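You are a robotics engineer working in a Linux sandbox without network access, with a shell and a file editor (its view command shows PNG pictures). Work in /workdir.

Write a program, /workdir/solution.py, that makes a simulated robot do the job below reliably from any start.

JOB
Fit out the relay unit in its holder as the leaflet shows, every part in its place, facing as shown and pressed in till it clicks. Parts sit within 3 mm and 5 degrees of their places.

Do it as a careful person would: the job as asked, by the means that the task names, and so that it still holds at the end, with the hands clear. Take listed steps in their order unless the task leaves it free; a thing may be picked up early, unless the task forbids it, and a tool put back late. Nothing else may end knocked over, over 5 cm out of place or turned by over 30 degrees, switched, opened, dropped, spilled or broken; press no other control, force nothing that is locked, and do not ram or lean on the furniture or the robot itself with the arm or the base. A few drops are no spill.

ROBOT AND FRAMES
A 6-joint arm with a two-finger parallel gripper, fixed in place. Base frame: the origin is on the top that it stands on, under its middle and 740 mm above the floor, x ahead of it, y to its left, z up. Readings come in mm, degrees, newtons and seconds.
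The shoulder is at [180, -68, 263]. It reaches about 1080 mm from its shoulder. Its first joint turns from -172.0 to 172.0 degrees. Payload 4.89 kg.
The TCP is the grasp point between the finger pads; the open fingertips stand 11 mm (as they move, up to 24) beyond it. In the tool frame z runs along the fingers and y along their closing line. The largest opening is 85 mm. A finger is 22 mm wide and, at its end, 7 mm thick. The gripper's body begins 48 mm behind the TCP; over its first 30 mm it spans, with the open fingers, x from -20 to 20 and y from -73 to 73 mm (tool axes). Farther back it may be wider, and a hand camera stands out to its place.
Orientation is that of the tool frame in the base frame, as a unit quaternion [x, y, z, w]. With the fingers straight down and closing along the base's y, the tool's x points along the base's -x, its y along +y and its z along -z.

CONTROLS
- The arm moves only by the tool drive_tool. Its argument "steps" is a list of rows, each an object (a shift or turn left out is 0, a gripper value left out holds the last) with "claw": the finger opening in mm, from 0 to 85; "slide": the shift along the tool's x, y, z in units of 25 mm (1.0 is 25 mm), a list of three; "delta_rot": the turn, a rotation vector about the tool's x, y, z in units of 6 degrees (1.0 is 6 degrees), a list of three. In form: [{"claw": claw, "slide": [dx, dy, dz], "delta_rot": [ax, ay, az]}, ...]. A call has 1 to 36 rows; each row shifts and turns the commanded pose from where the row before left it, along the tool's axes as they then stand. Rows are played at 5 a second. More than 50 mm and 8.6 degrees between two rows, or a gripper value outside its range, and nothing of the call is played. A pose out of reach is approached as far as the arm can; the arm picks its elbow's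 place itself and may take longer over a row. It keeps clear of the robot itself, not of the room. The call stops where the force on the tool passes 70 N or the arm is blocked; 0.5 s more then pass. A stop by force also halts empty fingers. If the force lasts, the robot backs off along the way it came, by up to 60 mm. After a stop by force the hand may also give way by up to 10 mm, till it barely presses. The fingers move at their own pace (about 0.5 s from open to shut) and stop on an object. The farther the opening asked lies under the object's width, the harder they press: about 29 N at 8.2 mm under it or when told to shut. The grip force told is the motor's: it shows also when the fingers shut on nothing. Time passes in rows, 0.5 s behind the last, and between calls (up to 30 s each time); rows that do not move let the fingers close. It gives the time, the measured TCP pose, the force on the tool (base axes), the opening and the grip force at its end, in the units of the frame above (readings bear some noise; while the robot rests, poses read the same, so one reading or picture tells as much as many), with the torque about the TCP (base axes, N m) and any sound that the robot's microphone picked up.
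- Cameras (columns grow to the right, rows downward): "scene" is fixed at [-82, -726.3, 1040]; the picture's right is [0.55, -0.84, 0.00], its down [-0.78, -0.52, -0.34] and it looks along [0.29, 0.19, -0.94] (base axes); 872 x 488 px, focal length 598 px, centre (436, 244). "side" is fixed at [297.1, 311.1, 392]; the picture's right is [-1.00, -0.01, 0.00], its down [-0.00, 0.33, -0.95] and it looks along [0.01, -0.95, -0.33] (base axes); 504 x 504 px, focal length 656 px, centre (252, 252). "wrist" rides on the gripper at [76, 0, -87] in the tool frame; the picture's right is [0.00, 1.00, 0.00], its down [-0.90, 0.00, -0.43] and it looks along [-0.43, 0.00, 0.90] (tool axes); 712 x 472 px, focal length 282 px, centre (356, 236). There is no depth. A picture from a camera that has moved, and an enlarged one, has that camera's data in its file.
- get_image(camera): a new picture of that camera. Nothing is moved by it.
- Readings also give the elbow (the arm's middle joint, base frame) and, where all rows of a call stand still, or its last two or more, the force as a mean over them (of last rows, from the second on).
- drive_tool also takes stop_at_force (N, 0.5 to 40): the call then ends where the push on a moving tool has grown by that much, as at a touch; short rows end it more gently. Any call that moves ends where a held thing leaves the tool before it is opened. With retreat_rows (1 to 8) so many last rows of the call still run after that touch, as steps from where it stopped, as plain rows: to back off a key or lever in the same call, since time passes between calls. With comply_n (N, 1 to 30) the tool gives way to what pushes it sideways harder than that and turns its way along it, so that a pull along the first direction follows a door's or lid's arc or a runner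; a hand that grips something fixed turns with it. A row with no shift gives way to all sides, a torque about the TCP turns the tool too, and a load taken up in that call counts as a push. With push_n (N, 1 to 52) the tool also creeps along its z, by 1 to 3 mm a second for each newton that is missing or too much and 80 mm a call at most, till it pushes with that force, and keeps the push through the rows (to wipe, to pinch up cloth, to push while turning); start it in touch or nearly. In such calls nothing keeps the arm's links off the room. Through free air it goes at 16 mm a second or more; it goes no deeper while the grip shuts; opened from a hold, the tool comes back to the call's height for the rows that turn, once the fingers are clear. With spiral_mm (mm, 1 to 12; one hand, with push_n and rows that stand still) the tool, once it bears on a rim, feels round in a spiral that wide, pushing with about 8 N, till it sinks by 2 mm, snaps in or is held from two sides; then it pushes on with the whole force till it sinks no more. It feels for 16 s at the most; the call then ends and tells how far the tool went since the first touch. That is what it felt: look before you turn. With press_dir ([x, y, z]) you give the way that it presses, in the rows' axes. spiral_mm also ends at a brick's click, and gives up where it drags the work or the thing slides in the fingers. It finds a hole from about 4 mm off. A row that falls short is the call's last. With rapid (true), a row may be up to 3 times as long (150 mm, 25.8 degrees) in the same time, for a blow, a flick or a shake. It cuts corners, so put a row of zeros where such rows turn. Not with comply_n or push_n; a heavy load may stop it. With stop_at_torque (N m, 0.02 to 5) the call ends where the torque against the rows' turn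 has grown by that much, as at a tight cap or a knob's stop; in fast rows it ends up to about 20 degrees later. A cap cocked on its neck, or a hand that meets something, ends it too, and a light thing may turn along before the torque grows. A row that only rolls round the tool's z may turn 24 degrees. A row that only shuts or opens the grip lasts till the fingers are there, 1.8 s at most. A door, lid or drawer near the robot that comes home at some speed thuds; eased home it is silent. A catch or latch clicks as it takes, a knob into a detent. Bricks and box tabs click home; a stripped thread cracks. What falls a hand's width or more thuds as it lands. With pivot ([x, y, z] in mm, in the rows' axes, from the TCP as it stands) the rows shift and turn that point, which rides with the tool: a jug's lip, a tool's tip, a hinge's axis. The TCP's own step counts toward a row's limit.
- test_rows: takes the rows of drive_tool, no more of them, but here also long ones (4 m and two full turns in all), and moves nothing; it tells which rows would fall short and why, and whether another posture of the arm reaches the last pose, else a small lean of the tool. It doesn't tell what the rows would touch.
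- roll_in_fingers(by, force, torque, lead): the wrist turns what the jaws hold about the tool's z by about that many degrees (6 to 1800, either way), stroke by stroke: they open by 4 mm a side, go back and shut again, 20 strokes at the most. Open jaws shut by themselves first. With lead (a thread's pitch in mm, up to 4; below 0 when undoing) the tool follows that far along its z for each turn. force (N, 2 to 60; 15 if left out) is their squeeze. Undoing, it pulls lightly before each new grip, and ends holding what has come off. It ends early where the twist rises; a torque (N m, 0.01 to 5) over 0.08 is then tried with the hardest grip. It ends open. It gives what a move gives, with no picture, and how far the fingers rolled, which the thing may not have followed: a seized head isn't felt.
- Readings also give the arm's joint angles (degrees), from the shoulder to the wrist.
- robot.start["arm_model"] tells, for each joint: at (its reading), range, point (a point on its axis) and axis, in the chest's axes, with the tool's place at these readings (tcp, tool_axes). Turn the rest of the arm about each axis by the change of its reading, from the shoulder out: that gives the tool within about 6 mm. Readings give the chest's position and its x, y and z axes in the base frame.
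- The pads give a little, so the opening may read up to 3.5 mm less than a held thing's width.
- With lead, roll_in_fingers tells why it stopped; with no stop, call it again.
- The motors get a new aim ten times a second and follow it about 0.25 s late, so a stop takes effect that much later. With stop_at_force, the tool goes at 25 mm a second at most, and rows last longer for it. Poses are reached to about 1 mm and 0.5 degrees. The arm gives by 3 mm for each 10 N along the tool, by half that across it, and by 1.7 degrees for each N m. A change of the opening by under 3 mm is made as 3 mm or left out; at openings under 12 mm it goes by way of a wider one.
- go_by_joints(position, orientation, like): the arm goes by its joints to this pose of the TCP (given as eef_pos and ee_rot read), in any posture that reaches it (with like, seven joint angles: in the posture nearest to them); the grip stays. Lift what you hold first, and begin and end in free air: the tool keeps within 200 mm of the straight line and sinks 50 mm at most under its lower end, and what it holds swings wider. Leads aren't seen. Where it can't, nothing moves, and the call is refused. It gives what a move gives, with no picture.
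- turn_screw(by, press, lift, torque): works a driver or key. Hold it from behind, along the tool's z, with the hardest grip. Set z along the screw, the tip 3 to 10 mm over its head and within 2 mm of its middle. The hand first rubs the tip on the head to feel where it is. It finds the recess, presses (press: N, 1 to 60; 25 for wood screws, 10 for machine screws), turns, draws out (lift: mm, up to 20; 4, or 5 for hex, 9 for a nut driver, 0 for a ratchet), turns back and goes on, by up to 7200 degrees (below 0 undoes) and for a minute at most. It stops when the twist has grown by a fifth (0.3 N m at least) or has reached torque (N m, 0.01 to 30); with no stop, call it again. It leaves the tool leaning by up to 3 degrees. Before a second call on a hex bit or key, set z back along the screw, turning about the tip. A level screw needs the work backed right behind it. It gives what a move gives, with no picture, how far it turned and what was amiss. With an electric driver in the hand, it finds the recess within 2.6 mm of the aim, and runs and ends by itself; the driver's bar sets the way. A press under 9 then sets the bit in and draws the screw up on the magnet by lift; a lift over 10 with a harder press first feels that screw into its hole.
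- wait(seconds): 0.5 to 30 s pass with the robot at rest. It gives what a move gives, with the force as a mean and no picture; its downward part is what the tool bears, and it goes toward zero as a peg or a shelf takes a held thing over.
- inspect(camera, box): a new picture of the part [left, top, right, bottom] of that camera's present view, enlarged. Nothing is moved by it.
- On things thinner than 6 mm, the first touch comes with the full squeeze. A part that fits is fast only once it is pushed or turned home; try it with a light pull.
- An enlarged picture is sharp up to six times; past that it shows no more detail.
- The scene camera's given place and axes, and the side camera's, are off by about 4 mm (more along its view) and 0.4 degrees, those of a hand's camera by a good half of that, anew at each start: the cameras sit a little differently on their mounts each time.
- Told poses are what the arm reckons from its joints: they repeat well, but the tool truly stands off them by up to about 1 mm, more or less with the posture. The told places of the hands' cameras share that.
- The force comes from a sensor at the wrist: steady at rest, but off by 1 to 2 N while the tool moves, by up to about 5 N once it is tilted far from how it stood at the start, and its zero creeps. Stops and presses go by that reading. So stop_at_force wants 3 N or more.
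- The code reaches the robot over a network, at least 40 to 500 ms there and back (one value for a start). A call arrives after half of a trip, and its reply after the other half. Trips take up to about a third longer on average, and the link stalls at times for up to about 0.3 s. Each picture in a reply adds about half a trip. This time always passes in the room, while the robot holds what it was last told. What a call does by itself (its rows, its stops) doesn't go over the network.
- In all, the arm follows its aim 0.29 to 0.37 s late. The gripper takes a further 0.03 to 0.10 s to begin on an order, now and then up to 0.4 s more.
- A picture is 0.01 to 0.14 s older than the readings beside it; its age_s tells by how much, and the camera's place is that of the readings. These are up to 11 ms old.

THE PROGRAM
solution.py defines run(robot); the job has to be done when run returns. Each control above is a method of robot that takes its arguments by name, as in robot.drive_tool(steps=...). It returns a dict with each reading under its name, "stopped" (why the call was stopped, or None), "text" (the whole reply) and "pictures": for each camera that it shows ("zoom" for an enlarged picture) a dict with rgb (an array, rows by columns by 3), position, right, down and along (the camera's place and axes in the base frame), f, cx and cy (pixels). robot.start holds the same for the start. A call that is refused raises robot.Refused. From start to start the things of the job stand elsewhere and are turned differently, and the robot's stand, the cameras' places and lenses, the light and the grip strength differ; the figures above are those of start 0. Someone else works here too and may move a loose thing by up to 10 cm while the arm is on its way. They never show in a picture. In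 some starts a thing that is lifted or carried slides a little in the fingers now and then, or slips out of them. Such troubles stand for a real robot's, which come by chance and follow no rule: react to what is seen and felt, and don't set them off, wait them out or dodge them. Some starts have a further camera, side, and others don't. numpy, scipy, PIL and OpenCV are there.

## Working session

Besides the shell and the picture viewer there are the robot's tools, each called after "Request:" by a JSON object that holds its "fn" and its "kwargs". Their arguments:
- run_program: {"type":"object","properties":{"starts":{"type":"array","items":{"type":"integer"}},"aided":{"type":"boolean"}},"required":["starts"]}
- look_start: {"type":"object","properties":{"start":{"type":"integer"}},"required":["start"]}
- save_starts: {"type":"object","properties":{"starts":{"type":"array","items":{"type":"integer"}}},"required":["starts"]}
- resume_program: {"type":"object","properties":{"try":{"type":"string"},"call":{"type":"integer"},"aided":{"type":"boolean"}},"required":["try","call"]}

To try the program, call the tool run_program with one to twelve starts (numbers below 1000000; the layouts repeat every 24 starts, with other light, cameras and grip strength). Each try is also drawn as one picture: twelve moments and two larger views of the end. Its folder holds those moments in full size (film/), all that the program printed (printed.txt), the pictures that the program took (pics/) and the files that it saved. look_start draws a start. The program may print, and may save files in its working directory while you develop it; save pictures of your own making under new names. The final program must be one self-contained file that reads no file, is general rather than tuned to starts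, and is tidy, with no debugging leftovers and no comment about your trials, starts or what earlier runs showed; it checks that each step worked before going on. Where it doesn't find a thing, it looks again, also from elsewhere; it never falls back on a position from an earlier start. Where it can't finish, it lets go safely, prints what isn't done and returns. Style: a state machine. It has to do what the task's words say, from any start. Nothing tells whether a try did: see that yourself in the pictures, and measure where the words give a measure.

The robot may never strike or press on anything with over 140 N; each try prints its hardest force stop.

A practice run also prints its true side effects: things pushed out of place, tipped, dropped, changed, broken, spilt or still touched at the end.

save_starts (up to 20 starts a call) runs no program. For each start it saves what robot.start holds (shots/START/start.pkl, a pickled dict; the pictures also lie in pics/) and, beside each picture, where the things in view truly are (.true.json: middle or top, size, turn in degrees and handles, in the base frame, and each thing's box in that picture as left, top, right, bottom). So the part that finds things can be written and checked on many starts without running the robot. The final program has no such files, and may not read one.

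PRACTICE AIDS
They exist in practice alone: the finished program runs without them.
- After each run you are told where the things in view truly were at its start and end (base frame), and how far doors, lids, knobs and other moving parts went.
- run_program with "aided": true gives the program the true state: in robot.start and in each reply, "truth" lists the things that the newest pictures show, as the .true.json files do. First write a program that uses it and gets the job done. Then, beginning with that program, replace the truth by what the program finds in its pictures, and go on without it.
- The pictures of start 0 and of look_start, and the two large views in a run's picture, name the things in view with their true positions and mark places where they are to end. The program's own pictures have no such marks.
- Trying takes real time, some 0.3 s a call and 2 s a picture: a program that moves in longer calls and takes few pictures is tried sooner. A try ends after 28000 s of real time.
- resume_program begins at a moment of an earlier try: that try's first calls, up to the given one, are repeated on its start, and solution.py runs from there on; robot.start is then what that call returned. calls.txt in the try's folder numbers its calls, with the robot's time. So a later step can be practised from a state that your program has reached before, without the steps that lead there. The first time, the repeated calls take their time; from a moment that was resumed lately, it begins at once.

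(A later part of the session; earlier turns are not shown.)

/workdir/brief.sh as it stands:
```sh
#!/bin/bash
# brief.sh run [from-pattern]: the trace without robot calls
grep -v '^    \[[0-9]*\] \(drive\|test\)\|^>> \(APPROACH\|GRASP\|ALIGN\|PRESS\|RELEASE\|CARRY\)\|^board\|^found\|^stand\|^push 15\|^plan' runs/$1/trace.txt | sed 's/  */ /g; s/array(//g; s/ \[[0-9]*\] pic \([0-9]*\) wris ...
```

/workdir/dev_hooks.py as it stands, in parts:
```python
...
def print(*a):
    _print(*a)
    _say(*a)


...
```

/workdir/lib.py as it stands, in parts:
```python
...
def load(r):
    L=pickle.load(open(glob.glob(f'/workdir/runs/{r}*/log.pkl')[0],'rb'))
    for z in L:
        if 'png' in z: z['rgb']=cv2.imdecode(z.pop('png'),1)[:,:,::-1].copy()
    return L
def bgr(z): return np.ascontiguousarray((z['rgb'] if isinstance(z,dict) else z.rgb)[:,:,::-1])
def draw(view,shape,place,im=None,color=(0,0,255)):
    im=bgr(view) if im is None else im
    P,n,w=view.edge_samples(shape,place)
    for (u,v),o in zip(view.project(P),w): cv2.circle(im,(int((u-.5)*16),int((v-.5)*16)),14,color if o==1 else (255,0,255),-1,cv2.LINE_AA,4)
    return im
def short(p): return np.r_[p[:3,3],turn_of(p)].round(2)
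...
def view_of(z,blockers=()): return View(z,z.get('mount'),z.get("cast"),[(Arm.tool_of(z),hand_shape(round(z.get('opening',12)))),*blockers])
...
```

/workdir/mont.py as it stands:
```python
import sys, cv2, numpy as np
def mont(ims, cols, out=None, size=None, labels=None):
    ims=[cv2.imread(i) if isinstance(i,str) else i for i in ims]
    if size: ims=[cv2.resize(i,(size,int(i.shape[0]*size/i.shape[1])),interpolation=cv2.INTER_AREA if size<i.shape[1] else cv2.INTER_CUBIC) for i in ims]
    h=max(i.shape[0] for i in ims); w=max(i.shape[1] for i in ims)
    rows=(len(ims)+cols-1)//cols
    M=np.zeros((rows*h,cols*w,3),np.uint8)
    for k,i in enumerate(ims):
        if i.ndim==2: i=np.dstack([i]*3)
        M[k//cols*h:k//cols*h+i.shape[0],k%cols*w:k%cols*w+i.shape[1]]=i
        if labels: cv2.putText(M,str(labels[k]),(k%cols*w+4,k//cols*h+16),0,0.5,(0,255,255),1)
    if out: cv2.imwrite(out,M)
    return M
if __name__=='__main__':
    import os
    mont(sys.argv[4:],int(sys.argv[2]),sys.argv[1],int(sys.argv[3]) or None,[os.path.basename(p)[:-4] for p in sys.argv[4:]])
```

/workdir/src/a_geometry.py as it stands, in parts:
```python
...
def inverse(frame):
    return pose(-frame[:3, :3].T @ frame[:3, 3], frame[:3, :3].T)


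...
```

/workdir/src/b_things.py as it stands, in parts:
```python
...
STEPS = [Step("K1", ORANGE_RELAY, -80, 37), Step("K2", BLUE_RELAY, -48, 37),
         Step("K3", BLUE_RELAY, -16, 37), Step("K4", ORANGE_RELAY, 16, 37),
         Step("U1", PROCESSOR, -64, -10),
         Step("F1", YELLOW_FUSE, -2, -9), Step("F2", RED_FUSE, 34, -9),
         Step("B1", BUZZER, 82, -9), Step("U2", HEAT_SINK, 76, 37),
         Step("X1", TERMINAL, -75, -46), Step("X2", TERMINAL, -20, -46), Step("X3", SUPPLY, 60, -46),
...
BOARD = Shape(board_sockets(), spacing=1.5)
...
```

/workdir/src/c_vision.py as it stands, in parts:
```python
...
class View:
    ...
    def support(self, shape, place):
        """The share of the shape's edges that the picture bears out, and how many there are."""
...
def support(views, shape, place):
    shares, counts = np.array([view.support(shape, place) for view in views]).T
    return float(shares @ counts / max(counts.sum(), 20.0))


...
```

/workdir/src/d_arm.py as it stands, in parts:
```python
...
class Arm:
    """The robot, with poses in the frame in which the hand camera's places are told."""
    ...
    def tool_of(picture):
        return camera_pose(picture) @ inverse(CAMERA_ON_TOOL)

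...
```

```bash
cd /workdir && ./brief.sh 031_start139 | tail -75
```

```text
nought 1
>> CHOOSE F2
grasp red fuse [ 110.59 -854.94 6.67 -0.3 0.09 -74.57] pitch 0 0 yaw -75 w 5.4 z [-0. 0. 33.34] last True goal up [ 0. -0. 1.]
#42 hover 0.9 [-0.24 0.02 0.26 0.04 0.02 -0.19]
#43 at 0.85 [-0.04 0. -0.06 0.01 0. -0.03] tool off [ 0.41 -0.02 0.27 0.12 -0.13 0.02]
#44 held 0.76 [-0. -0.2 0. ] [ 0. -0.5 -0. ]
#45 held 0.73 [-0. -0.1 0. ] [ 0. -0.4 -0.1]
touch [-0.13 0.16 5.99 0.12 -0.24 -0.24]
#46 seated 0.78 [-0.19 0.02 -0.16 -0.12 -0.01 -0.31]
>> CHOOSE B1
>> SEARCH B1
#47 search [(0.71, [ 287., -874., 13.])), (0.71, [ 287., -874., 13.])), (0.7, [ 287., -874., 13.])), (0.7, [ 287., -874., 13.])), (0.42, [ 289., -875., 15.]))]
#48 #49 #50 close 0.77 [ 287.07 -873.32 3.81 -0.22 -0.16 -40.04] [ 0. -0. 1.] 3.769653820723603
>> CHOOSE B1
grasp buzzer [ 287.07 -873.32 3.81 -0.15 -0.26 -88.04] pitch 0 0 yaw -88 w 23.0 z [-0. 0. 32.32] last True goal up [ 0. -0. 1.]
#51 hover 0.82 [-0.35 0.08 0.19 -0.05 -0.05 0.85]
#52 at 0.82 [-0.02 -0.08 0.07 -0.01 0.02 -0.1 ] tool off [-0.09 -0.16 -0.1 -0.21 0.28 -0.19]
#53 held 0.95 [ 0. -0.1 0.2] [ 0.1 0.4 -0.1]
#54 held 0.89 [ 0. -0.1 0.2] [0. 0.3 0. ]
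touch [0.09 0.11 3.58 0.09 0.02 0.04]
push 25 [-0.01 0.21 2.68 -0.08 0.02 0.04]
push 35 [ 2.07 0.31 -7.02 0.09 -0.3 0.12]
#55 seated 0.87 [-1.17 0.02 0.17 -0.1 -0.88 -0.02]
>> CHOOSE U2
grasp heat sink [ 263.65 -791.68 3.99 0.4 -0.48 -63.08] pitch 0 0 yaw -63 w 24.0 z [-0. 0. 31.84] last True goal up [ 0. -0. 1.]
#56 hover 0.81 [-0.01 1.15 -0.41 -0.08 -0.25 0.97]
#57 at 0.82 [ 0.02 -0.05 0.01 -0.11 0.07 0. ] tool off [-0.42 0.32 0.01 0.13 -0.21 -0.15]
#58 held 0.92 [0. 0.2 0.1] [-0.1 -0.2 -0.4]
#59 held 0.87 [0. 0.2 0.1] [-0.1 -0.3 -0.3]
touch [ 0.06 0.2 4.37 -0.17 0.13 0.03]
push 25 [-1.13 0.2 -1.02 -0.16 0.45 0.11]
#60 seated 0.75 [-1.1 0.19 2.33 0.05 1.97 0.07]
>> TAMP U2
tamp 15 -1.0236611859925233
>> CHOOSE X1
grasp terminal block [ 161.03 -820.39 3.78 0.02 0. -66.27] pitch 0 0 yaw -66 w 14.9 z [-0. 0. 32.79] last True goal up [ 0. -0. 1.]
#61 hover 0.94 [-0.06 0.38 -0.14 -0.05 0.07 -0.04]
#62 at 0.91 [ 0.17 -0.05 0.02 -0.01 0.06 0.13] tool off [ 0.51 -0.47 -0.48 -0.18 -0.21 0.18]
#63 held 0.82 [ 0. -0.3 -0. ] [ 0.3 -0.5 -0.3]
#64 held 0.84 [ 0.1 -0.4 -0.2] [0.3 1.9 0.1]
touch [ 0.35 -0.14 5.87 0.05 0.24 0.15]
push 25 [ 0.08 -0.28 5.08 -0.03 -0.17 0.3 ]
X1 spiral [-4.74 -0.74 -0.73 0.23 3.16 -0.32]
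#65 seated 0.49 [-0.67 -0.39 1.21 1.36 -0.7 -0.36]
>> CHOOSE X2
grasp terminal block [ 185.26 -907.11 3.7 0.08 -0.15 -79.8 ] pitch -5 -5 yaw -80 w 14.9 z [-1.65 0. 33.92] last True goal up [ 0. -0. 1.]
#66 hover 0.94 [ 0.14 0.35 -0.05 -0.1 0.02 -0.5 ]
#67 at 0.89 [-0.16 -0.02 0.07 -0.02 0.06 0.14] tool off [ 0.2 -0.57 -0.03 0.17 0.15 0.23]
#68 held 0.79 [-0.1 -0.5 -0. ] [ 0.8 -0.8 0.1]
#69 held 0.72 [-0.1 -0.5 -0.1] [ 0.9 -0.6 0. ]
touch [ 0.21 -0.68 6.49 -0.34 0.1 -0.02]
push 25 [ 0.64 -0.64 6.02 -0.26 -0.63 0.06]
X2 spiral [-3.53 -0.33 -0.41 0.06 0.34 0.07]
#70 seated 0.45 [-0.69 -0.37 1.53 0.44 -0.32 0.22]
>> CHOOSE X3
grasp supply block [ 213.95 -805.44 3.86 -0. 0.13 -82.49] pitch 0 0 yaw -82 w 14.9 z [-0. 0. 32.79] last True goal up [ 0. -0. 1.]
#71 hover 0.91 [ 0.08 0.14 -0.08 -0.05 -0.04 0.17]
#72 at 0.75 [-0.25 0.06 0.05 0.01 0. -0.36] tool off [-0.46 -0.25 -0.06 0.14 0.32 -0.08]
#73 held 0.9 [ 0. -0.4 -0.1] [ 0.2 0.1 -0.9]
#74 held 0.8 [-0.1 -0.1 0.1] [ 0.4 -1.4 -0.4]
touch [ 0.64 -0.16 6.32 -0.08 -0.14 -0.05]
push 25 [ 1.18 -0.22 6.22 -0. -0.39 0.11]
X3 spiral [-4.72 0.27 -0.19 0.07 -1.6 0.11]
#75 seated 0.3 [-0.47 -0.11 -0.03 -0.53 -1.01 0.54]
>> CHOOSE rails
grasp relay guard [ 318.08 -272.15 4.05 -0.03 -0.13 -106.24] pitch 0 0 yaw -106 w 44.8 z [-0. 0. 36.09] last True goal up [ 0. -0. 1.]
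#76 hover 0.81 [ 0.75 -0.07 0.04 -0.18 0.53 0. ]
#77 at 0.7 [-0.28 0.05 -0.04 -0.04 0.02 0.03] tool off [-0.12 -0.95 -0.33 -0.04 0.05 0.01]
#78 held 0.65 [ 0.1 -0.9 -0.2] [0.2 0.3 0.2]
#79 held 0.55 [ 0.2 -0.8 -0.8] [0.3 0.6 0.2]
touch [-0.41 -0.44 12.95 0.12 0.59 0.08]
push 25 [ 1.2 0.05 6.05 -0.04 -0.22 0.08]
rails spiral [ 0.08 0.71 0.25 0.36 -6.3 -0.75]
#80 seated 0.63 [-0.88 0.05 -0.16 0.09 0.98 -0.32]
>> LEAVE rails
```

```bash
cd /workdir && ./brief.sh 031_start40 | head -14; echo ...; ./brief.sh 031_start40 | grep -n -A22 'grasp processor' | head -50; echo; echo 126; ./brief.sh 031_start126 | grep -A22 'grasp processor' | head -40
```

```text
>> FIND_UNIT K1
 [1] pic 0 scene f594 (3.0s)
#1 afar 0.7782765626907349 [ 275.9 -558.08 0. -0. -0. -91.97]
>> OVERVIEW K1
#2 Trouble in OVERVIEW: the relay unit and both trays don't show
>> FIND_UNIT K1
 [6] pic 3 scene f594 (1.8s)
#4 afar 0.77313232421875 [ 275.9 -558.08 0. -0. -0. -91.97]
>> OVERVIEW K1
#5 leaflet [-60. 190. 0. 0. 0. 5.99]
>> MEASURE K1
#6 #7 #8 #9 #10 >> SURVEY K1
#11 tray [ 292.09 -846.32 -1.39 0.1 0.28 -77.61]
#12 tray [ 239.39 -278.46 -0.97 -0.09 0.25 -85.88]
...
56:grasp processor module [ 333.11 -878.64 3.56 0.21 0.2 -72.53] pitch -5 -5 yaw -73 w 21.0 z [-6.38 0. 35.43] last True goal up [-0. -0. 1.]
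57-#33 hover 0.92 [ 0.09 -0.04 0.78 -0.07 -0.09 -0.08]
58-#34 at 0.05 [-0.31 0.41 -0.01 -0.02 -0.01 -0.54] tool off [-0.54 0.06 -0.36 -0.22 0.32 -0.52]
59-Trouble in GRASP: the processor module isn't between the fingers
60->> RECOVER U1
61->> CHOOSE U1
62->> SEARCH U1
63-#35 search [(0.82, [ 344., -843., 13.])), (0.82, [ 344., -843., 13.])), (0.64, [ 347., -842., 14.])), (0.62, [ 342., -843., 14.])), (0.42, [ 349., -859., 25.]))]
64-#36 #37 #38 close 0.82 [ 344.46 -843.37 4.06 -0.6 0.35 -73.84] [ 0. -0.01 1. ] 3.981707922668858
65->> CHOOSE U1
66:grasp processor module [ 344.46 -843.37 4.06 -0.6 0.35 -73.84] pitch 0 0 yaw -74 w 21.0 z [-4.4 0. 34.49] last True goal up [-0. -0. 1.]
67-#39 hover 0.93 [0.18 0.2 0.5 0.23 0.11 0.11]
68-#40 at 0.92 [ 0.09 -0.16 -0.06 0.04 0.08 -0.04] tool off [-0.93 -0.16 -0.79 -0.06 -0.22 -0. ]
69-#41 held 0.89 [ 0. -0. -0.1] [-0.4 0.1 0.6]
70-#42 held 0.91 [ 0.1 -0. -0.1] [-0.3 0.2 0.6]
71-touch [-0.33 -0.25 6.7 -0.18 0.22 0.14]
72-push 25 [ 0.1 -0.05 -1.7 -0.18 0.22 -0.02]
73-#43 seated 0.96 [-0.36 -0.07 0.61 -0.31 -0.21 0.39]
74->> CHOOSE F1
75->> READ_RATING F1
76-#44 hover 0.88 [ 0.08 -0.15 0.31 -0.14 0.1 -0.05]
77-nought 1
78->> CHOOSE F1
79-grasp yellow fuse [ 219.58 -888.23 7.47 -0.03 0.25 -77.57] pitch 0 0 yaw -78 w 5.4 z [-0. 0. 33.34] last True goal up [-0. -0. 1.]
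80-#45 hover 0.92 [-0.16 0.2 -0.01 0.01 -0.03 -0.02]
81-#46 at 0.91 [ 0.13 -0.33 -0.03 0. -0.02 -0.07] tool off [ 0.02 0.01 -0.21 0.13 0.4 0.05]
82-#47 held 0.78 [-0.1 0.2 -0. ] [-0. -0.5 0. ]
83-#48 held 0.82 [-0. 0.1 -0. ] [-0.1 -0.5 0.3]
84-touch [-0.15 0.34 7.81 0.16 -0.01 0.07]
85-#49 seated 0.86 [-0.09 0.03 -0.52 -0.04 -0.07 0.13]
86->> CHOOSE F2
87->> READ_RATING F2
88-#50 hover 0.84 [-0.11 0.08 0.17 -0.35 -0.07 -1.01]

126
grasp processor module [ 320.94 -888.24 3.39 0.25 0.16 -91.62] pitch -5 -5 yaw -92 w 21.0 z [-6.38 0. 35.43] last True goal up [-0. 0. 1.]
#30 hover 0.95 [-0.04 -0.18 0.29 -0.02 -0.04 -0.1 ]
#31 at 0.01 [-0.15 0.12 -0. 0. -0. -0.15] tool off [ 0.12 -0.18 -0.02 -0.13 -0.13 0.22]
Trouble in GRASP: the processor module isn't between the fingers
>> RECOVER U1
>> CHOOSE U1
>> SEARCH U1
#32 search [(0.87, [ 335., -861., 13.])), (0.87, [ 335., -861., 13.])), (0.66, [ 333., -861., 13.])), (0.62, [ 338., -862., 14.])), (0.4, [ 235., -824., 16.])), (0.4, [ 2
#33 #34 #35 close 0.9 [ 334.9 -861.31 3.2 -0.35 0.18 -93.2 ] [ 0. -0.01 1. ] 3.136624473436309
>> CHOOSE U1
grasp processor module [ 334.9 -861.31 3.2 -0.35 0.18 -93.2 ] pitch 0 0 yaw -93 w 21.0 z [-4.4 0. 34.49] last True goal up [-0. 0. 1.]
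#36 hover 0.96 [-0.08 -0.24 0.36 0.15 0.15 0.03]
#37 at 0.96 [ 0.09 -0.02 -0.09 0.08 0.08 -0.01] tool off [ 0.46 0.17 0.18 -0.16 0.18 0.01]
#38 held 0.97 [ 0. 0.3 -0.2] [-0.1 0.1 0.1]
#39 held 0.99 [ 0.1 0.3 -0.2] [-0.2 0.2 0.1]
touch [-0.25 0.12 7. 0.32 0.2 -0.27]
push 25 [-0.05 0.41 -0.58 0.32 0.04 -0.27]
#40 seated 1.0 [-0.34 0.08 0.59 0.01 -0.18 -0.35]
>> CHOOSE F1
>> READ_RATING F1
#41 hover 0.89 [ 0.66 -0.38 -0.01 -0.22 0.02 -0.21]
nought 1
>> CHOOSE F1
grasp yellow fuse [ 210.55 -860.48 7.05 -0.08 0.09 -96.77] pitch 0 0 yaw -97 w 5.4 z [-0. 0. 33.34] last True goal up [-0. 0. 1.]
#42 hover 0.93 [-0.17 -0.39 -0.13 0.05 -0.03 -0.07]
#43 at 0.92 [ 0.08 0.02 -0.08 0.01 -0.01 0. ] tool off [ 0.49 -0.32 0.23 -0.06 0.19 0.02]
#44 held 1.0 [-0. -0.1 -0. ] [ 0. -0.1 0.1]
#45 held 0.99 [-0. -0.1 -0.1] [ 0. -0.3 -0.2]
touch [-0.48 -0.06 6.59 0.11 0.24 -0.39]
#46 seated 0.99 [-0.23 0.02 -0.52 0.27 0.06 -0.73]
>> CHOOSE F2
>> READ_RATING F2
#47 hover 0.84 [ 0.63 -0.81 -0.11 -0.42 -0.09 -0.82]
```

```bash
cd /workdir && grep -v '^    \[[0-9]*\] \(test\|pic\)' runs/031_start139/trace.txt | sed 's/  */ /g' | awk '/grasp heat sink/{f=1} f' | grep -v '^>> \|^plan' | cut -c1-200 | head -75; grep '^board' runs/031_start139/trace.txt | sed 's/  */ /g' | cut -c1-200
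```

```text
grasp heat sink [ 263.65 -791.68 3.99 0.4 -0.48 -63.08] pitch 0 0 yaw -63 w 24.0 z [-0. 0. 31.84] last True goal up [ 0. -0. 1.]
 [207] drive_tool 5 t416.5 p[261.7, -791.4, 83.8] F[-0.4, 0.4, 0.5] op33.5/0.0 (1.3s)
hover 0.81 [-0.01 1.15 -0.41 -0.08 -0.25 0.97]
 [209] drive_tool 4 t419.9 p[263.0, -790.6, 60.7] F[0.0, 0.2, 0.4] op33.1/0.1 (1.7s)
 [210] drive_tool 5 {'stop_at_force': 8} t422.1 p[263.7, -791.4, 35.4] F[0.5, 0.1, 0.6] op33.1/0.0 (1.4s)
at 0.82 [ 0.02 -0.05 0.01 -0.11 0.07 0. ] tool off [-0.42 0.32 0.01 0.13 -0.21 -0.15]
 [212] drive_tool 3 t424.4 p[263.7, -791.3, 35.6] F[0.2, 0.2, 0.8] op24.2/26.4 (1.7s)
 [213] drive_tool 10 t427.4 p[309.3, -627.2, 92.4] F[-0.2, -0.1, 0.5] op24.2/26.4 (3.2s)
held 0.92 [0. 0.2 0.1] [-0.1 -0.2 -0.4]
board 0.72 [ 0.96 -0.12 -0.08 0.01 -0. -0.01]
 [215] drive_tool 5 t430.9 p[309.5, -628.3, 67.1] F[-0.4, 0.2, 0.7] op24.2/26.9 (2.9s)
held 0.87 [0. 0.2 0.1] [-0.1 -0.3 -0.3]
board 0.52 [ 0.46 0.2 0.11 -0. 0. -0.05]
 [217] drive_tool 2 t433.8 p[307.9, -628.6, 64.1] F[0.0, 0.7, 1.0] op24.2/26.7 (2.3s)
 [218] drive_tool 2 t435.3 p[309.5, -628.5, 62.5] F[0.0, 0.2, 0.4] op24.2/26.9 (1.5s)
 [219] drive_tool 10 {'stop_at_force': 4} t437.7 p[309.4, -628.6, 57.2] F[-0.3, 0.9, 1.2] op24.2/26.3 stopped in row 8: the force on the tool changed by as much as was asked; the commanded pos (2.7s)
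touch [ 0.06 0.2 4.37 -0.17 0.13 0.03]
 [220] drive_tool 5 {'push_n': 15.4, 'press_dir': [-0.0, 0.01, 1.0]} t439.8 p[309.5, -628.6, 57.1] F[-1.3, 5.5, 14.5] op24.2/26.6 (4.6s)
push 15 [ 0.19 0.35 4.27 -0.09 -0.11 0.03]
 [221] drive_tool 5 {'push_n': 25.4, 'press_dir': [0.0, 0.01, 1.0]} t441.7 p[309.4, -627.6, 51.8] F[-3.2, 12.2, 24.6] op24.2/26.7 heard: snap (5.2s)
push 25 [-1.13 0.2 -1.02 -0.16 0.45 0.11]
 [222] drive_tool 5 {'push_n': 2.4, 'press_dir': [-0.01, 0.01, 1.0]} t443.6 p[309.4, -627.5, 51.9] F[-1.0, 4.9, 3.1] op24.2/26.4 (5.1s)
 [223] drive_tool 3 t445.6 p[309.4, -627.5, 51.8] F[-0.5, 0.6, 0.9] op30.0/0.0 (3.3s)
 [224] drive_tool 2 t447.0 p[309.6, -628.1, 89.6] F[-0.3, 0.3, 0.3] op30.0/0.1 (0.9s)
seated 0.75 [-1.1 0.19 2.33 0.05 1.97 0.07]
 [226] drive_tool 13 t451.3 p[309.3, -628.0, 88.3] F[-0.5, 0.5, 0.7] op0.0/21.8 (2.8s)
 [227] drive_tool 7 {'stop_at_force': 4} t453.6 p[309.4, -628.2, 70.5] F[-0.4, 0.2, 1.1] op0.0/21.9 (2.1s)
 [228] drive_tool 5 {'push_n': 15.7, 'press_dir': [0.0, 0.0, 1.0]} t455.6 p[309.4, -628.3, 70.3] F[-0.6, 5.0, 14.7] op0.0/16.8 (4.3s)
tamp 15 -1.0236611859925233
 [229] drive_tool 2 t457.0 p[308.6, -628.5, 82.9] F[0.1, 0.1, 0.2] op0.0/21.8 (2.3s)
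 [230] drive_tool 2 t458.3 p[309.4, -627.3, 89.1] F[-0.4, 0.4, -0.1] op0.0/21.2 (1.0s)
grasp terminal block [ 161.03 -820.39 3.78 0.02 0. -66.27] pitch 0 0 yaw -66 w 14.9 z [-0. 0. 32.79] last True goal up [ 0. -0. 1.]
 [232] drive_tool 10 t463.6 p[158.9, -820.1, 84.7] F[0.1, 0.3, 0.5] op24.2/0.1 (2.0s)
hover 0.94 [-0.06 0.38 -0.14 -0.05 0.07 -0.04]
 [234] drive_tool 4 t466.5 p[160.9, -820.4, 61.4] F[0.1, 0.1, 0.8] op24.2/0.0 (1.6s)
 [235] drive_tool 5 {'stop_at_force': 8} t468.7 p[159.9, -820.2, 36.8] F[0.3, 0.2, 1.2] op24.2/0.1 (1.6s)
at 0.91 [ 0.17 -0.05 0.02 -0.01 0.06 0.13] tool off [ 0.51 -0.47 -0.48 -0.18 -0.21 0.18]
 [237] drive_tool 3 t471.1 p[159.9, -820.2, 36.9] F[0.3, 0.1, 1.0] op15.2/26.9 (1.8s)
 [238] drive_tool 17 t475.5 p[226.6, -476.6, 94.3] F[-0.1, 0.2, 0.3] op15.2/27.0 (5.0s)
held 0.82 [ 0. -0.3 -0. ] [ 0.3 -0.5 -0.3]
board 0.51 [ 0.73 0.27 -0.03 -0. 0. 0.05]
 [240] drive_tool 5 t478.7 p[226.0, -476.8, 68.5] F[-0.5, 0.3, 0.3] op15.2/26.8 (2.6s)
held 0.84 [ 0.1 -0.4 -0.2] [0.3 1.9 0.1]
board 0.81 [ 0.85 0.04 -0.05 -0.01 0. 0.01]
 [242] drive_tool 2 t481.2 p[225.9, -478.0, 64.5] F[0.1, 0.4, 0.7] op14.8/26.7 (1.8s)
 [243] drive_tool 2 t482.5 p[226.5, -477.0, 63.5] F[-0.3, 0.1, 0.8] op14.8/26.8 (1.4s)
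 [244] drive_tool 10 {'stop_at_force': 4} t484.5 p[225.9, -477.9, 59.7] F[0.0, 0.7, 1.5] op14.8/26.7 stopped in row 6: the force on the tool changed by as much as was asked; the commanded pos (2.4s)
touch [ 0.35 -0.14 5.87 0.05 0.24 0.15]
 [245] drive_tool 5 {'push_n': 15.8, 'press_dir': [0.03, -0.01, 1.0]} t486.5 p[225.9, -477.9, 59.6] F[-1.0, 4.9, 14.0] op14.8/27.1 (4.5s)
push 15 [ 0.58 -0.19 5.78 -0.03 -0.16 0.14]
 [246] drive_tool 5 {'push_n': 25.8, 'press_dir': [0.04, -0.01, 1.0]} t488.4 p[225.8, -477.4, 58.9] F[-1.5, 8.1, 24.1] op14.8/26.9 (4.1s)
push 25 [ 0.08 -0.28 5.08 -0.03 -0.17 0.3 ]
 [247] drive_tool 5 {'push_n': 25.8, 'press_dir': [0.04, -0.01, 1.0], 'spiral_mm': 4} t494.7 p[225.2, -474.5, 53.1] F[0.9, -0.3, 1.5] op14.8/27.1 the tool went since the first touch: [-0.6, 2.8, -5.3]
X1 spiral [-4.74 -0.74 -0.73 0.23 3.16 -0.32]
 [248] drive_tool 5 {'push_n': 2.8, 'press_dir': [-0.02, -0.01, 1.0]} t496.6 p[225.2, -474.5, 53.1] F[0.5, 0.5, 3.4] op15.2/26.4 (4.0s)
 [249] drive_tool 3 t498.4 p[225.1, -474.5, 52.4] F[0.1, 0.6, 0.8] op20.7/0.0 (2.5s)
 [250] drive_tool 2 t499.7 p[225.0, -474.3, 90.2] F[0.1, 0.0, 0.4] op20.7/0.0 (1.0s)
seated 0.49 [-0.67 -0.39 1.21 1.36 -0.7 -0.36]
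grasp terminal block [ 185.26 -907.11 3.7 0.08 -0.15 -79.8 ] pitch -5 -5 yaw -80 w 14.9 z [-1.65 0. 33.92] last True goal up [ 0. -0. 1.]
 [253] drive_tool 11 t504.8 p[184.6, -905.5, 84.9] F[0.5, 0.5, 0.4] op24.2/0.0 (2.2s)
hover 0.94 [ 0.14 0.35 -0.05 -0.1 0.02 -0.5 ]
 [255] drive_tool 4 t507.6 p[184.6, -905.5, 62.8] F[0.2, -0.5, 1.3] op24.2/0.1 (1.6s)
 [256] drive_tool 5 {'stop_at_force': 8} t509.8 p[183.7, -905.4, 37.7] F[0.2, 0.1, 1.0] op24.2/0.1 (1.1s)
at 0.89 [-0.16 -0.02 0.07 -0.02 0.06 0.14] tool off [ 0.2 -0.57 -0.03 0.17 0.15 0.23]
 [258] drive_tool 3 t512.3 p[183.8, -905.4, 37.8] F[0.0, 0.8, 1.1] op15.2/26.5 (2.0s)
 [259] drive_tool 17 t516.7 p[227.2, -531.6, 92.8] F[-0.3, -0.2, 0.7] op15.2/26.7 (4.7s)
held 0.79 [-0.1 -0.5 -0. ] [ 0.8 -0.8 0.1]
board 0.3 [ 0.12 0.17 0.01 -0.01 0.01 0.22]
 [261] drive_tool 5 t519.8 p[226.3, -531.6, 68.5] F[-0.2, 0.4, 0.9] op15.2/27.0 (2.3s)
held 0.72 [-0.1 -0.5 -0.1] [ 0.9 -0.6 0. ]
board 0.41 [ 0.6 -0. 0.01 0. -0. -0.08]
 [263] drive_tool 2 t522.3 p[226.4, -533.3, 65.4] F[-0.4, 0.4, 0.9] op15.2/26.5 (2.0s)
 [264] drive_tool 2 t523.7 p[226.6, -531.8, 64.3] F[0.0, -0.3, 0.7] op15.2/26.3 (1.3s)
 [265] drive_tool 10 {'stop_at_force': 4} t525.6 p[225.6, -532.8, 61.2] F[0.1, 0.7, 1.6] op14.8/26.9 stopped in row 5: the force on the tool changed by as much as was asked; the commanded pos (1.8s)
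touch [ 0.21 -0.68 6.49 -0.34 0.1 -0.02]
board 0.778315007686615 trays (0.712246298789978, 0.6040427088737488)
board [ 272.85 -549.99 0.01 -0. -0.04 -89.98] mount [ 0.82 -0.37 1.14 0.04 0.25 0.08] cast [ 0. -0.03] 5 0.7297632919319209
board 0.86 [-0.02 -0.09 0.11 -0.01 -0. -0.05]
board 0.87 [ 0.14 0.11 0.1 -0. -0. -0.02]
board 0.89 [ 0.43 0.28 -0.42 -0.01 -0. -0.09]
board 0.8 [ 0.01 0.2 0.09 -0. -0.01 -0.03]
board 0.77 [ 0.24 -0.17 -0.01 -0. 0. 0.09]
board 0.74 [-0.24 0.13 0.25 -0. 0. -0.01]
board 0.85 [ 0.07 -0.02 0.16 -0. 0.01 0.06]
board 0.79 [ 0.18 0.06 -0.17 -0. 0.01 -0.01]
board 0.59 [-0.28 0.26 -0.1 -0.01 -0.01 0.08]
board 0.56 [ 0.16 0.07 0.05 0. 0.01 -0.03]
board 0.64 [-0.18 -0.08 -0.17 -0. 0. -0.01]
board 0.65 [ 0.23 0.06 -0.02 0.01 0. -0.02]
board 0.67 [-0.13 -0.67 -0.1 -0.01 -0.01 -0.01]
board 0.6 [ 0.07 0.01 -0.01 -0. -0.01 -0. ]
board 0.94 [ 0.36 -0.01 0.04 -0. 0.01 0.07]
board 0.89 [-0.39 0.02 0.22 0. 0. 0.03]
board 0.72 [ 0.96 -0.12 -0.08 0.01 -0. -0.01]
board 0.52 [ 0.46 0.2 0.11 -0. 0. -0.05]
board 0.51 [ 0.73 0.27 -0.03 -0. 0. 0.05]
board 0.81 [ 0.85 0.04 -0.05 -0.01 0. 0.01]
board 0.3 [ 0.12 0.17 0.01 -0.01 0.01 0.22]
board 0.41 [ 0.6 -0. 0.01 0. -0. -0.08]
board 0.53 [ 0.07 -0.67 -0.11 -0.01 0. 0.05]
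board 0.56 [ 0.55 0.04 -0.03 -0. -0. 0.07]
board 0.27 [-0.26 0.28 0.32 -0. -0.01 0.01]
board 0.31 [-0.54 0.07 -0.37 -0. 0. 0.02]
```

```bash
cd /workdir && grep '^board\|^found\|^stand\|^tray' runs/031_start158/trace.txt | sed 's/  */ /g' | cut -c1-200 | head -22; ./brief.sh 031_start158 150 | awk '/CHOOSE U2/{f=1} f' | head -60
```

```text
board 0.8043058514595032 trays (0.8283835053443909, 0.5545697808265686)
board [ 270.57 -599.02 -0.25 -0.06 0.09 -90.13] mount [-2.37 -0.97 2.71 -0.04 0.2 0.26] cast [ 0.05 -0.05] 5 0.802649878096685
tray [ 191.64 -909.32 -1.95 0.02 0.11 -100.3 ]
tray [ 269.46 -284.08 -1.5 -0.34 0.05 -67.41]
found relay guard 0.82 [ 336.31 -257. 4.15 0.23 -0.26 -65.5 ]
found processor module 0.8 [ 214.63 -954.24 3.72 0.26 0.16 -95.06]
found orange relay 0.9 [ 217.01 -354.67 4.14 0.02 -0.06 -61.33]
found orange relay 0.87 [ 247.47 -244.43 4.09 0.02 0.06 -72.52]
found blue relay 0.94 [ 281.89 -327.81 4.02 -0.09 0.08 -53.51]
found blue relay 0.87 [ 182.44 -271.25 4.14 -0.23 -0.42 -76.95]
found terminal block 0.92 [ 175.89 -860.95 4.26 0.16 -0.2 -91.99]
found terminal block 0.87 [ 159.51 -949.45 3.76 0.07 0.09 -106.28]
found supply block 0.88 [ 276.83 -879.09 3.88 -0.09 0.06 -90.22]
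found buzzer 0.7 [ 265.51 -962.89 3.54 0.05 0.11 -91.61]
found yellow fuse 0.92 [ 106.14 -919.23 6.89 0. 0.15 -100.63]
found red fuse 0.88 [ 115.11 -869.98 6.88 -0.07 0.16 -100.34]
stand [0.66, 0.1]
board 0.85 [-0.17 -0.08 0.41 -0.01 -0.01 -0.05]
board 0.86 [ 0.08 0.04 0.09 -0.01 -0. -0.04]
board 0.87 [ 0.21 -0.13 -0.4 -0.01 0. 0.14]
board 0.87 [ 0.2 0.21 -0.19 -0. -0.01 0.03]
board 0.82 [-0.01 -0.14 0.17 -0. 0.01 -0.1 ]
>> CHOOSE U2
>> SEARCH U2
#52 search [(0.51, [ 123., -872., 19.])), (0.5, [ 123., -872., 19.])), (0.45, [ 116., -919., 19.])), (0.45, [ 116., -919., 19.])), (0.39, [ 120., -870
#53 #54 #55 close 0.3 [ 128.73 -868.43 7.7 -111.22 8.82 130.82] [-0.99 -0.01 0.16] -6.347974595116432
#56 #57 #58 close 0.31 [ 92.01 -921.67 -1.52 -6.02 99.31 -20.18] [-0.94 -0.29 -0.15] -23.151409473944767
#59 search []
#60 search [(0.55, [ 347., -175., 17.])), (0.55, [ 404., -312., 17.])), (0.54, [ 346., -172., 19.])), (0.53, [ 346., -172., 19.])), (0.51, [ 404., -31
#61 #62 #63 close 0.25 [ 342.43 -166.76 16.75 -97.08 -148.04 -7.78] [ 0.09 0.05 -0.99] -11.202657600729811
#64 #65 #66 close 0.26 [ 391.12 -325.01 -5.77 -16.28 81.74 18.09] [-0.99 -0. 0.12] -19.980057638915333
#67 #68 #69 close 0.28 [ 391.46 -285.93 19.79 -145.31 97.17 -5.27] [ 0. -0.11 -0.99] -7.560048646597821
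#70 search [(0.44, [ 136., -195., 17.])), (0.33, [ 139., -245., 19.]))]
#71 #72 #73 close 0.2 [ 123.1 -199.19 70.4 -129.89 33.78 -93.01] [ 0.83 -0.46 -0.32] 44.03672642269124
#74 #75 #76 close 0.3 [ 147.83 -242.81 -1.01 107.76 26.84 -124.32] [-0.99 -0.09 0.12] -16.17937178860425
#77 search [(0.4, [ 342., -494., 19.])), (0.39, [ 343., -494., 19.]))]
#78 #79 #80 close 0.3 [ 332.48 -500.33 24.19 -109.45 102.34 10.85] [-0.44 -0.27 -0.86] -8.082139697768838
#81 search [(0.41, [ 203., -487., 39.])), (0.38, [ 204., -487., 39.])), (0.34, [ 202., -499., 19.])), (0.34, [ 201., -498., 40.])), (0.34, [ 201., -49
#82 #83 #84 close 0.28 [ 219.96 -487.32 11.74 -114.51 -3.93 135.58] [-0.98 -0.06 0.17] -2.8287598470133286
#85 #86 #87 close 0.28 [ 210.33 -399.68 6.18 17.39 -83.55 18.28] [1. 0.01 0.09] -8.314439333567654
#88 #89 #90 close 0.23 [ 211.11 -514.56 5.24 -54.66 102.96 86.43] [-0.81 0.55 -0.17] -18.187042164634228
#91 search [(0.36, [ 343., -704., 19.]))]
#92 #93 #94 close 0.27 [ 349.21 -706.03 7.97 116.19 -41.64 -93.54] [-0.75 0.63 -0.21] -16.310837207280766
#95 search [(0.37, [ 113., -848., 42.])), (0.3, [ 201., -660., 40.])), (0.3, [ 201., -660., 40.]))]
#96 #97 #98 close 0.33 [ 111.14 -878.8 14.54 -66.63 -80.2 -91.18] [0.94 0.35 0.01] -3.608361972426348
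#99 #100 #101 close 0.24 [ 205.79 -675.88 -1.28 -76.04 64.84 59.69] [-0.98 -0.17 -0.06] -19.755106003521576
#102 search [(0.44, [ 227., -874., 19.])), (0.44, [ 238., -877., 19.])), (0.44, [ 238., -877., 19.])), (0.43, [ 237., -877., 19.])), (0.38, [ 248., -8
#103 #104 #105 close 0.26 [ 228.89 -888.69 17.04 -81.44 -65.89 -87.34] [ 0.99 0.12 -0.02] 0.283165095100685
#106 #107 #108 close 0.28 [ 215.08 -861.71 16.04 14.02 76.09 -13.24] [-0.97 0.04 0.22] 2.105120314403681
#109 #110 #111 close 0.3 [ 301.77 -884.27 6.92 -80.4 -52.36 83.44] [-0.34 -0.94 0.09] -8.9703702228996
#112 search [(0.46, [ 125., -873., 19.])), (0.45, [ 125., -873., 19.])), (0.4, [ 120., -871., 17.])), (0.38, [ 112., -923., 19.])), (0.38, [ 112., -92
Trouble in SEARCH: no heat sink is to be seen
>> SURVEY U2
#113 tray [ 189.02 -908.8 -1.92 0.04 0.23 -100.32]
#114 tray [ 269.32 -283.94 -1.67 -0.23 0.1 -67.52]
>> CHOOSE U2
grasp heat sink [ 280.95 -875.77 4.72 0.04 -0.1 -87.7 ] pitch 0 0 yaw -88 w 24.0 z [-0. 0. 31.84] last True goal up [-0. -0. 1.]
#115 hover 0.89 [ 3.61 -0.01 -1.01 -0.02 -0.31 -0.52]
#116 at 0.88 [ 0.28 -0.17 -0.27 -0.05 0.03 0.02] tool off [ 0.61 -0.27 -0.04 0.04 -0.18 0.04]
#117 held 0.92 [-0. -0.4 -0.1] [ 0.1 -0. 0.1]
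#118 held 0.95 [-0.1 -0.4 -0. ] [-0. -0.1 0. ]
touch [ 0.11 -0.04 1.38 -0.4 0.11 -0.09]
push 25 [ 0.5 0.24 -0.12 -0.07 -0.05 -0.09]
#119 seated 1.0 [ 0. -0.12 0.23 -0.01 -0.52 0.01]
>> CHOOSE X1
grasp terminal block [ 175.88 -860.93 4.17 0.05 -0.09 -91.51] pitch 0 0 yaw -92 w 14.9 z [-0. 0. 32.79] last True goal up [-0. -0. 1.]
#120 hover 0.95 [-0.11 -0.15 -0.11 -0.12 -0.04 -0.79]
#121 at 0.89 [-0.14 0.09 -0.02 -0.03 0.07 0.22] tool off [-0.28 -0.07 0.16 -0.25 -0.16 0.07]
#122 held 0.91 [-0.1 -0.1 0.3] [ 0.4 -1.2 -0.4]
#123 held 0.92 [-0.1 -0.1 0.3] [ 0.4 -1.3 -0.3]
touch [ 0.61 -0.26 1.48 -0.12 -0.13 0.07]
push 25 [ 0.61 -0.05 0.08 -0.12 -0.13 0.24]
#124 seated 0.94 [-0.12 -0.05 1.52 0.11 0.3 -0.14]
>> CHOOSE X2
grasp terminal block [ 159.43 -949.33 3.73 -0.01 0.21 -106.46] pitch -15 -15 yaw -106 w 14.9 z [-5.3 0. 34.82] last True goal up [-0. -0. 1.]
#125 hover 0.91 [ 0.06 0.32 0.06 -0.06 -0.05 0.21]
#126 at 0.88 [-0.24 0.05 -0.01 -0.04 0.09 -0.02] tool off [-0.1 0.16 0.05 0.33 -0.06 -0.25]
#127 held 0.94 [ 0.1 -0.1 0.1] [ 0.2 0.5 -0.3]
#128 held 0.91 [ 0.1 -0.1 0.1] [ 0.1 0.7 -0.1]
touch [ 0.42 0.17 1.69 0.16 0.03 -0.13]
push 25 [ 0.38 0.02 0.21 0.07 -0.22 -0.06]
#129 seated 0.87 [-0.24 0.01 0.9 -0.2 -0.89 0.06]
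```

```bash
cd /workdir && cat lib.py show.py; python3 show.py 031_start139 53 54 58 59 63 64 68 69 73 && cp v/a.png v/b.png && grep -n 'pic' runs/031_start158/trace.txt | head -12 | cut -c1-80
```

```text
import glob, pickle, json, time
from mont import mont
for _f in sorted(glob.glob('/workdir/src/[a-e]_*.py')): exec(compile(open(_f).read(),_f,'exec'))
np.set_printoptions(precision=2,suppress=True,linewidth=200)
def load(r):
    L=pickle.load(open(glob.glob(f'/workdir/runs/{r}*/log.pkl')[0],'rb'))
    for z in L:
        if 'png' in z: z['rgb']=cv2.imdecode(z.pop('png'),1)[:,:,::-1].copy()
    return L
def bgr(z): return np.ascontiguousarray((z['rgb'] if isinstance(z,dict) else z.rgb)[:,:,::-1])
def draw(view,shape,place,im=None,color=(0,0,255)):
    im=bgr(view) if im is None else im
    P,n,w=view.edge_samples(shape,place)
    for (u,v),o in zip(view.project(P),w): cv2.circle(im,(int((u-.5)*16),int((v-.5)*16)),14,color if o==1 else (255,0,255),-1,cv2.LINE_AA,4)
    return im
def short(p): return np.r_[p[:3,3],turn_of(p)].round(2)
def hand_view(z,mount=None,cast=None,opening=12): return View(z,mount,cast,[(Arm.tool_of(z),hand_shape(round(z.get('opening',opening))))])
def view_of(z,blockers=()): return View(z,z.get('mount'),z.get("cast"),[(Arm.tool_of(z),hand_shape(round(z.get('opening',12)))),*blockers])
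def true_places(z,name): return [t for t in (z.get('truth') or []) if t['name']==name]
# show.py run idx... : pictures with the in-hand / place estimate drawn
import sys
from lib import *
L=load(sys.argv[1]); ims=[]; lab=[]
K={s.name:s.kind for s in STEPS}
sel=sys.argv[2:]
idx=[int(a) for a in sel] if sel[0].isdigit() else [i for i,z in enumerate(L) if z.get('step') in sel]
for i in idx[:12]:
    z=L[i]; v=view_of(z); im=bgr(v)
    if z.get('step'):
        k=K[z['step']]
        if z.get('in_hand') is not None: draw(v,k.shape,Arm.tool_of(z)@z['in_hand'],im)
        elif z.get('place') is not None: draw(v,k.shape,z['place'],im)
    ims.append(im); lab.append(f"{i} {z.get('step')} {z.get('tag','')}")
mont(ims,3 if len(ims)>4 else 2,'v/a.png',560,lab)
2:    [1] pic 0 scene f670 (2.0s)
3:    [2] pic 1 wrist f282 (1.5s)
9:    [6] pic 2 wrist f282 (2.7s)
15:    [9] pic 3 wrist f888 (1.8s)
18:    [12] pic 4 wrist f490 (3.9s)
21:    [15] pic 5 wrist f414 (2.3s)
24:    [18] pic 6 wrist f390 (2.6s)
27:    [21] pic 7 wrist f446 (1.3s)
32:    [24] pic 8 wrist f386 (2.5s)
37:    [28] pic 9 wrist f396 (1.9s)
58:    [31] pic 10 wrist f1092 (1.6s)
63:    [34] pic 11 wrist f1233 (1.6s)
```

View /workdir/v/b.png

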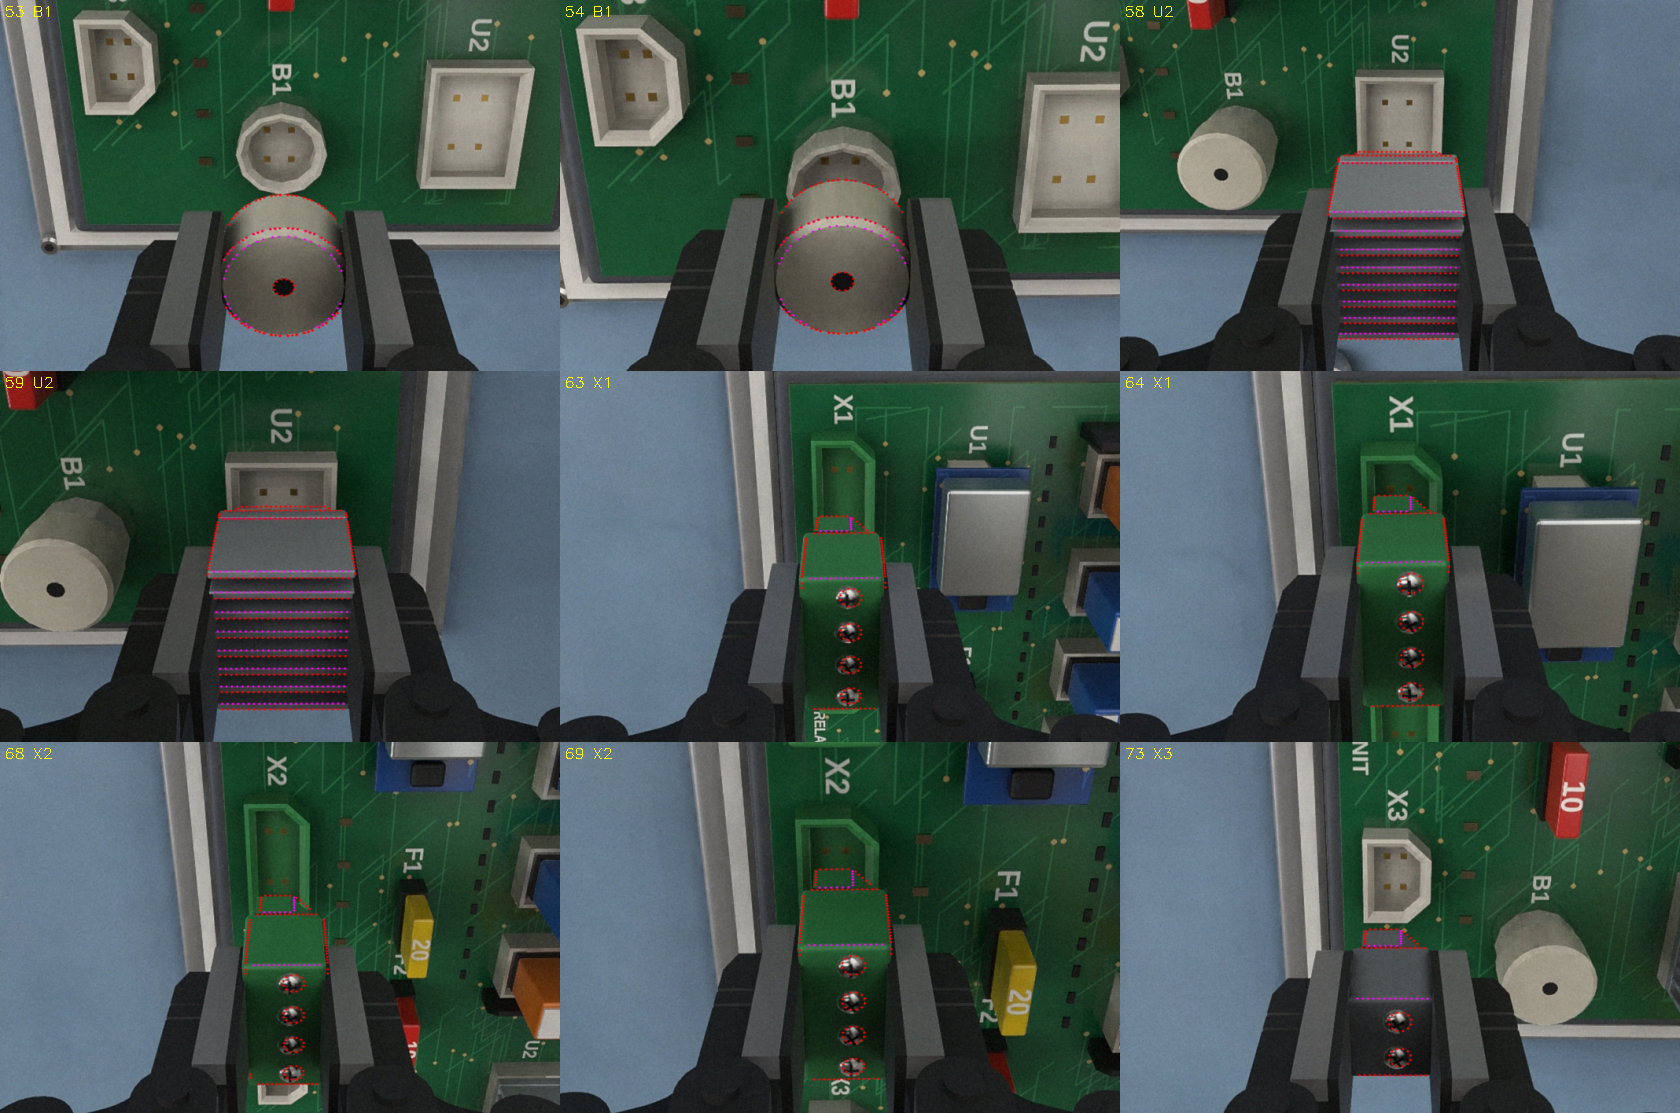

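```bash
cd /workdir && cat > t40.py <<'E'
import sys
from lib import *
L=load('031_start139'); ims=[]; lab=[]
K={s.name:s for s in STEPS}
b0=[z for z in L if 'bench' in z and z['bench']['parts']][0]['board']
def bodies(z):
    return [(z['board']@K[n].seat,K[n].kind.shape) for n in z['bench']['fitted']]+[(Arm.tool_of(z)@z['in_hand'],K[z['step']].kind.shape)]
for i in (58,59,63,64):
    z=L[i]; v=view_of(z,bodies(z)); im=bgr(v)
    nxt=L[i+1]['board']
    draw(v,BOARD,b0,im,(0,255,255)); draw(v,BOARD,nxt,im,(0,0,255))
    print(i,v.faint,support([v],BOARD,b0),support([v],BOARD,nxt),short(inverse(b0)@nxt))
    ims.append(im); lab.append(str(i))
mont(ims,2,'v/a.png',800,lab)
L=load('031_start158'); z=L[8]; v=view_of(z); im=bgr(v)
for n,p in L[10]['bench']['parts']:
    k=[s.kind for s in STEPS if s.kind.name==n][0]
    draw(v,k.shape,p,im)
cv2.imwrite('v/b.png',np.hstack([cv2.resize(bgr(v)[:,130:580],None,fx=2,fy=2),cv2.resize(im[:,130:580],None,fx=2,fy=2)]))
E
python3 t40.py
```

```text
58 0.49239144 0.5226918284202242 0.7166234638353618 [ 1.52 -0.22 -0.01 -0.03  0.01  0.03]
59 0.5408001 0.40657171048083235 0.5082587448803679 [ 1.95  0.05  0.1  -0.03  0.02 -0.02]
63 0.53612167 0.38955970180026717 0.5057976079090014 [ 2.64  0.39  0.06 -0.03  0.02  0.03]
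64 0.53670055 0.34294855468159524 0.792203191128929 [ 3.48  0.44  0.   -0.04  0.02  0.04]
```

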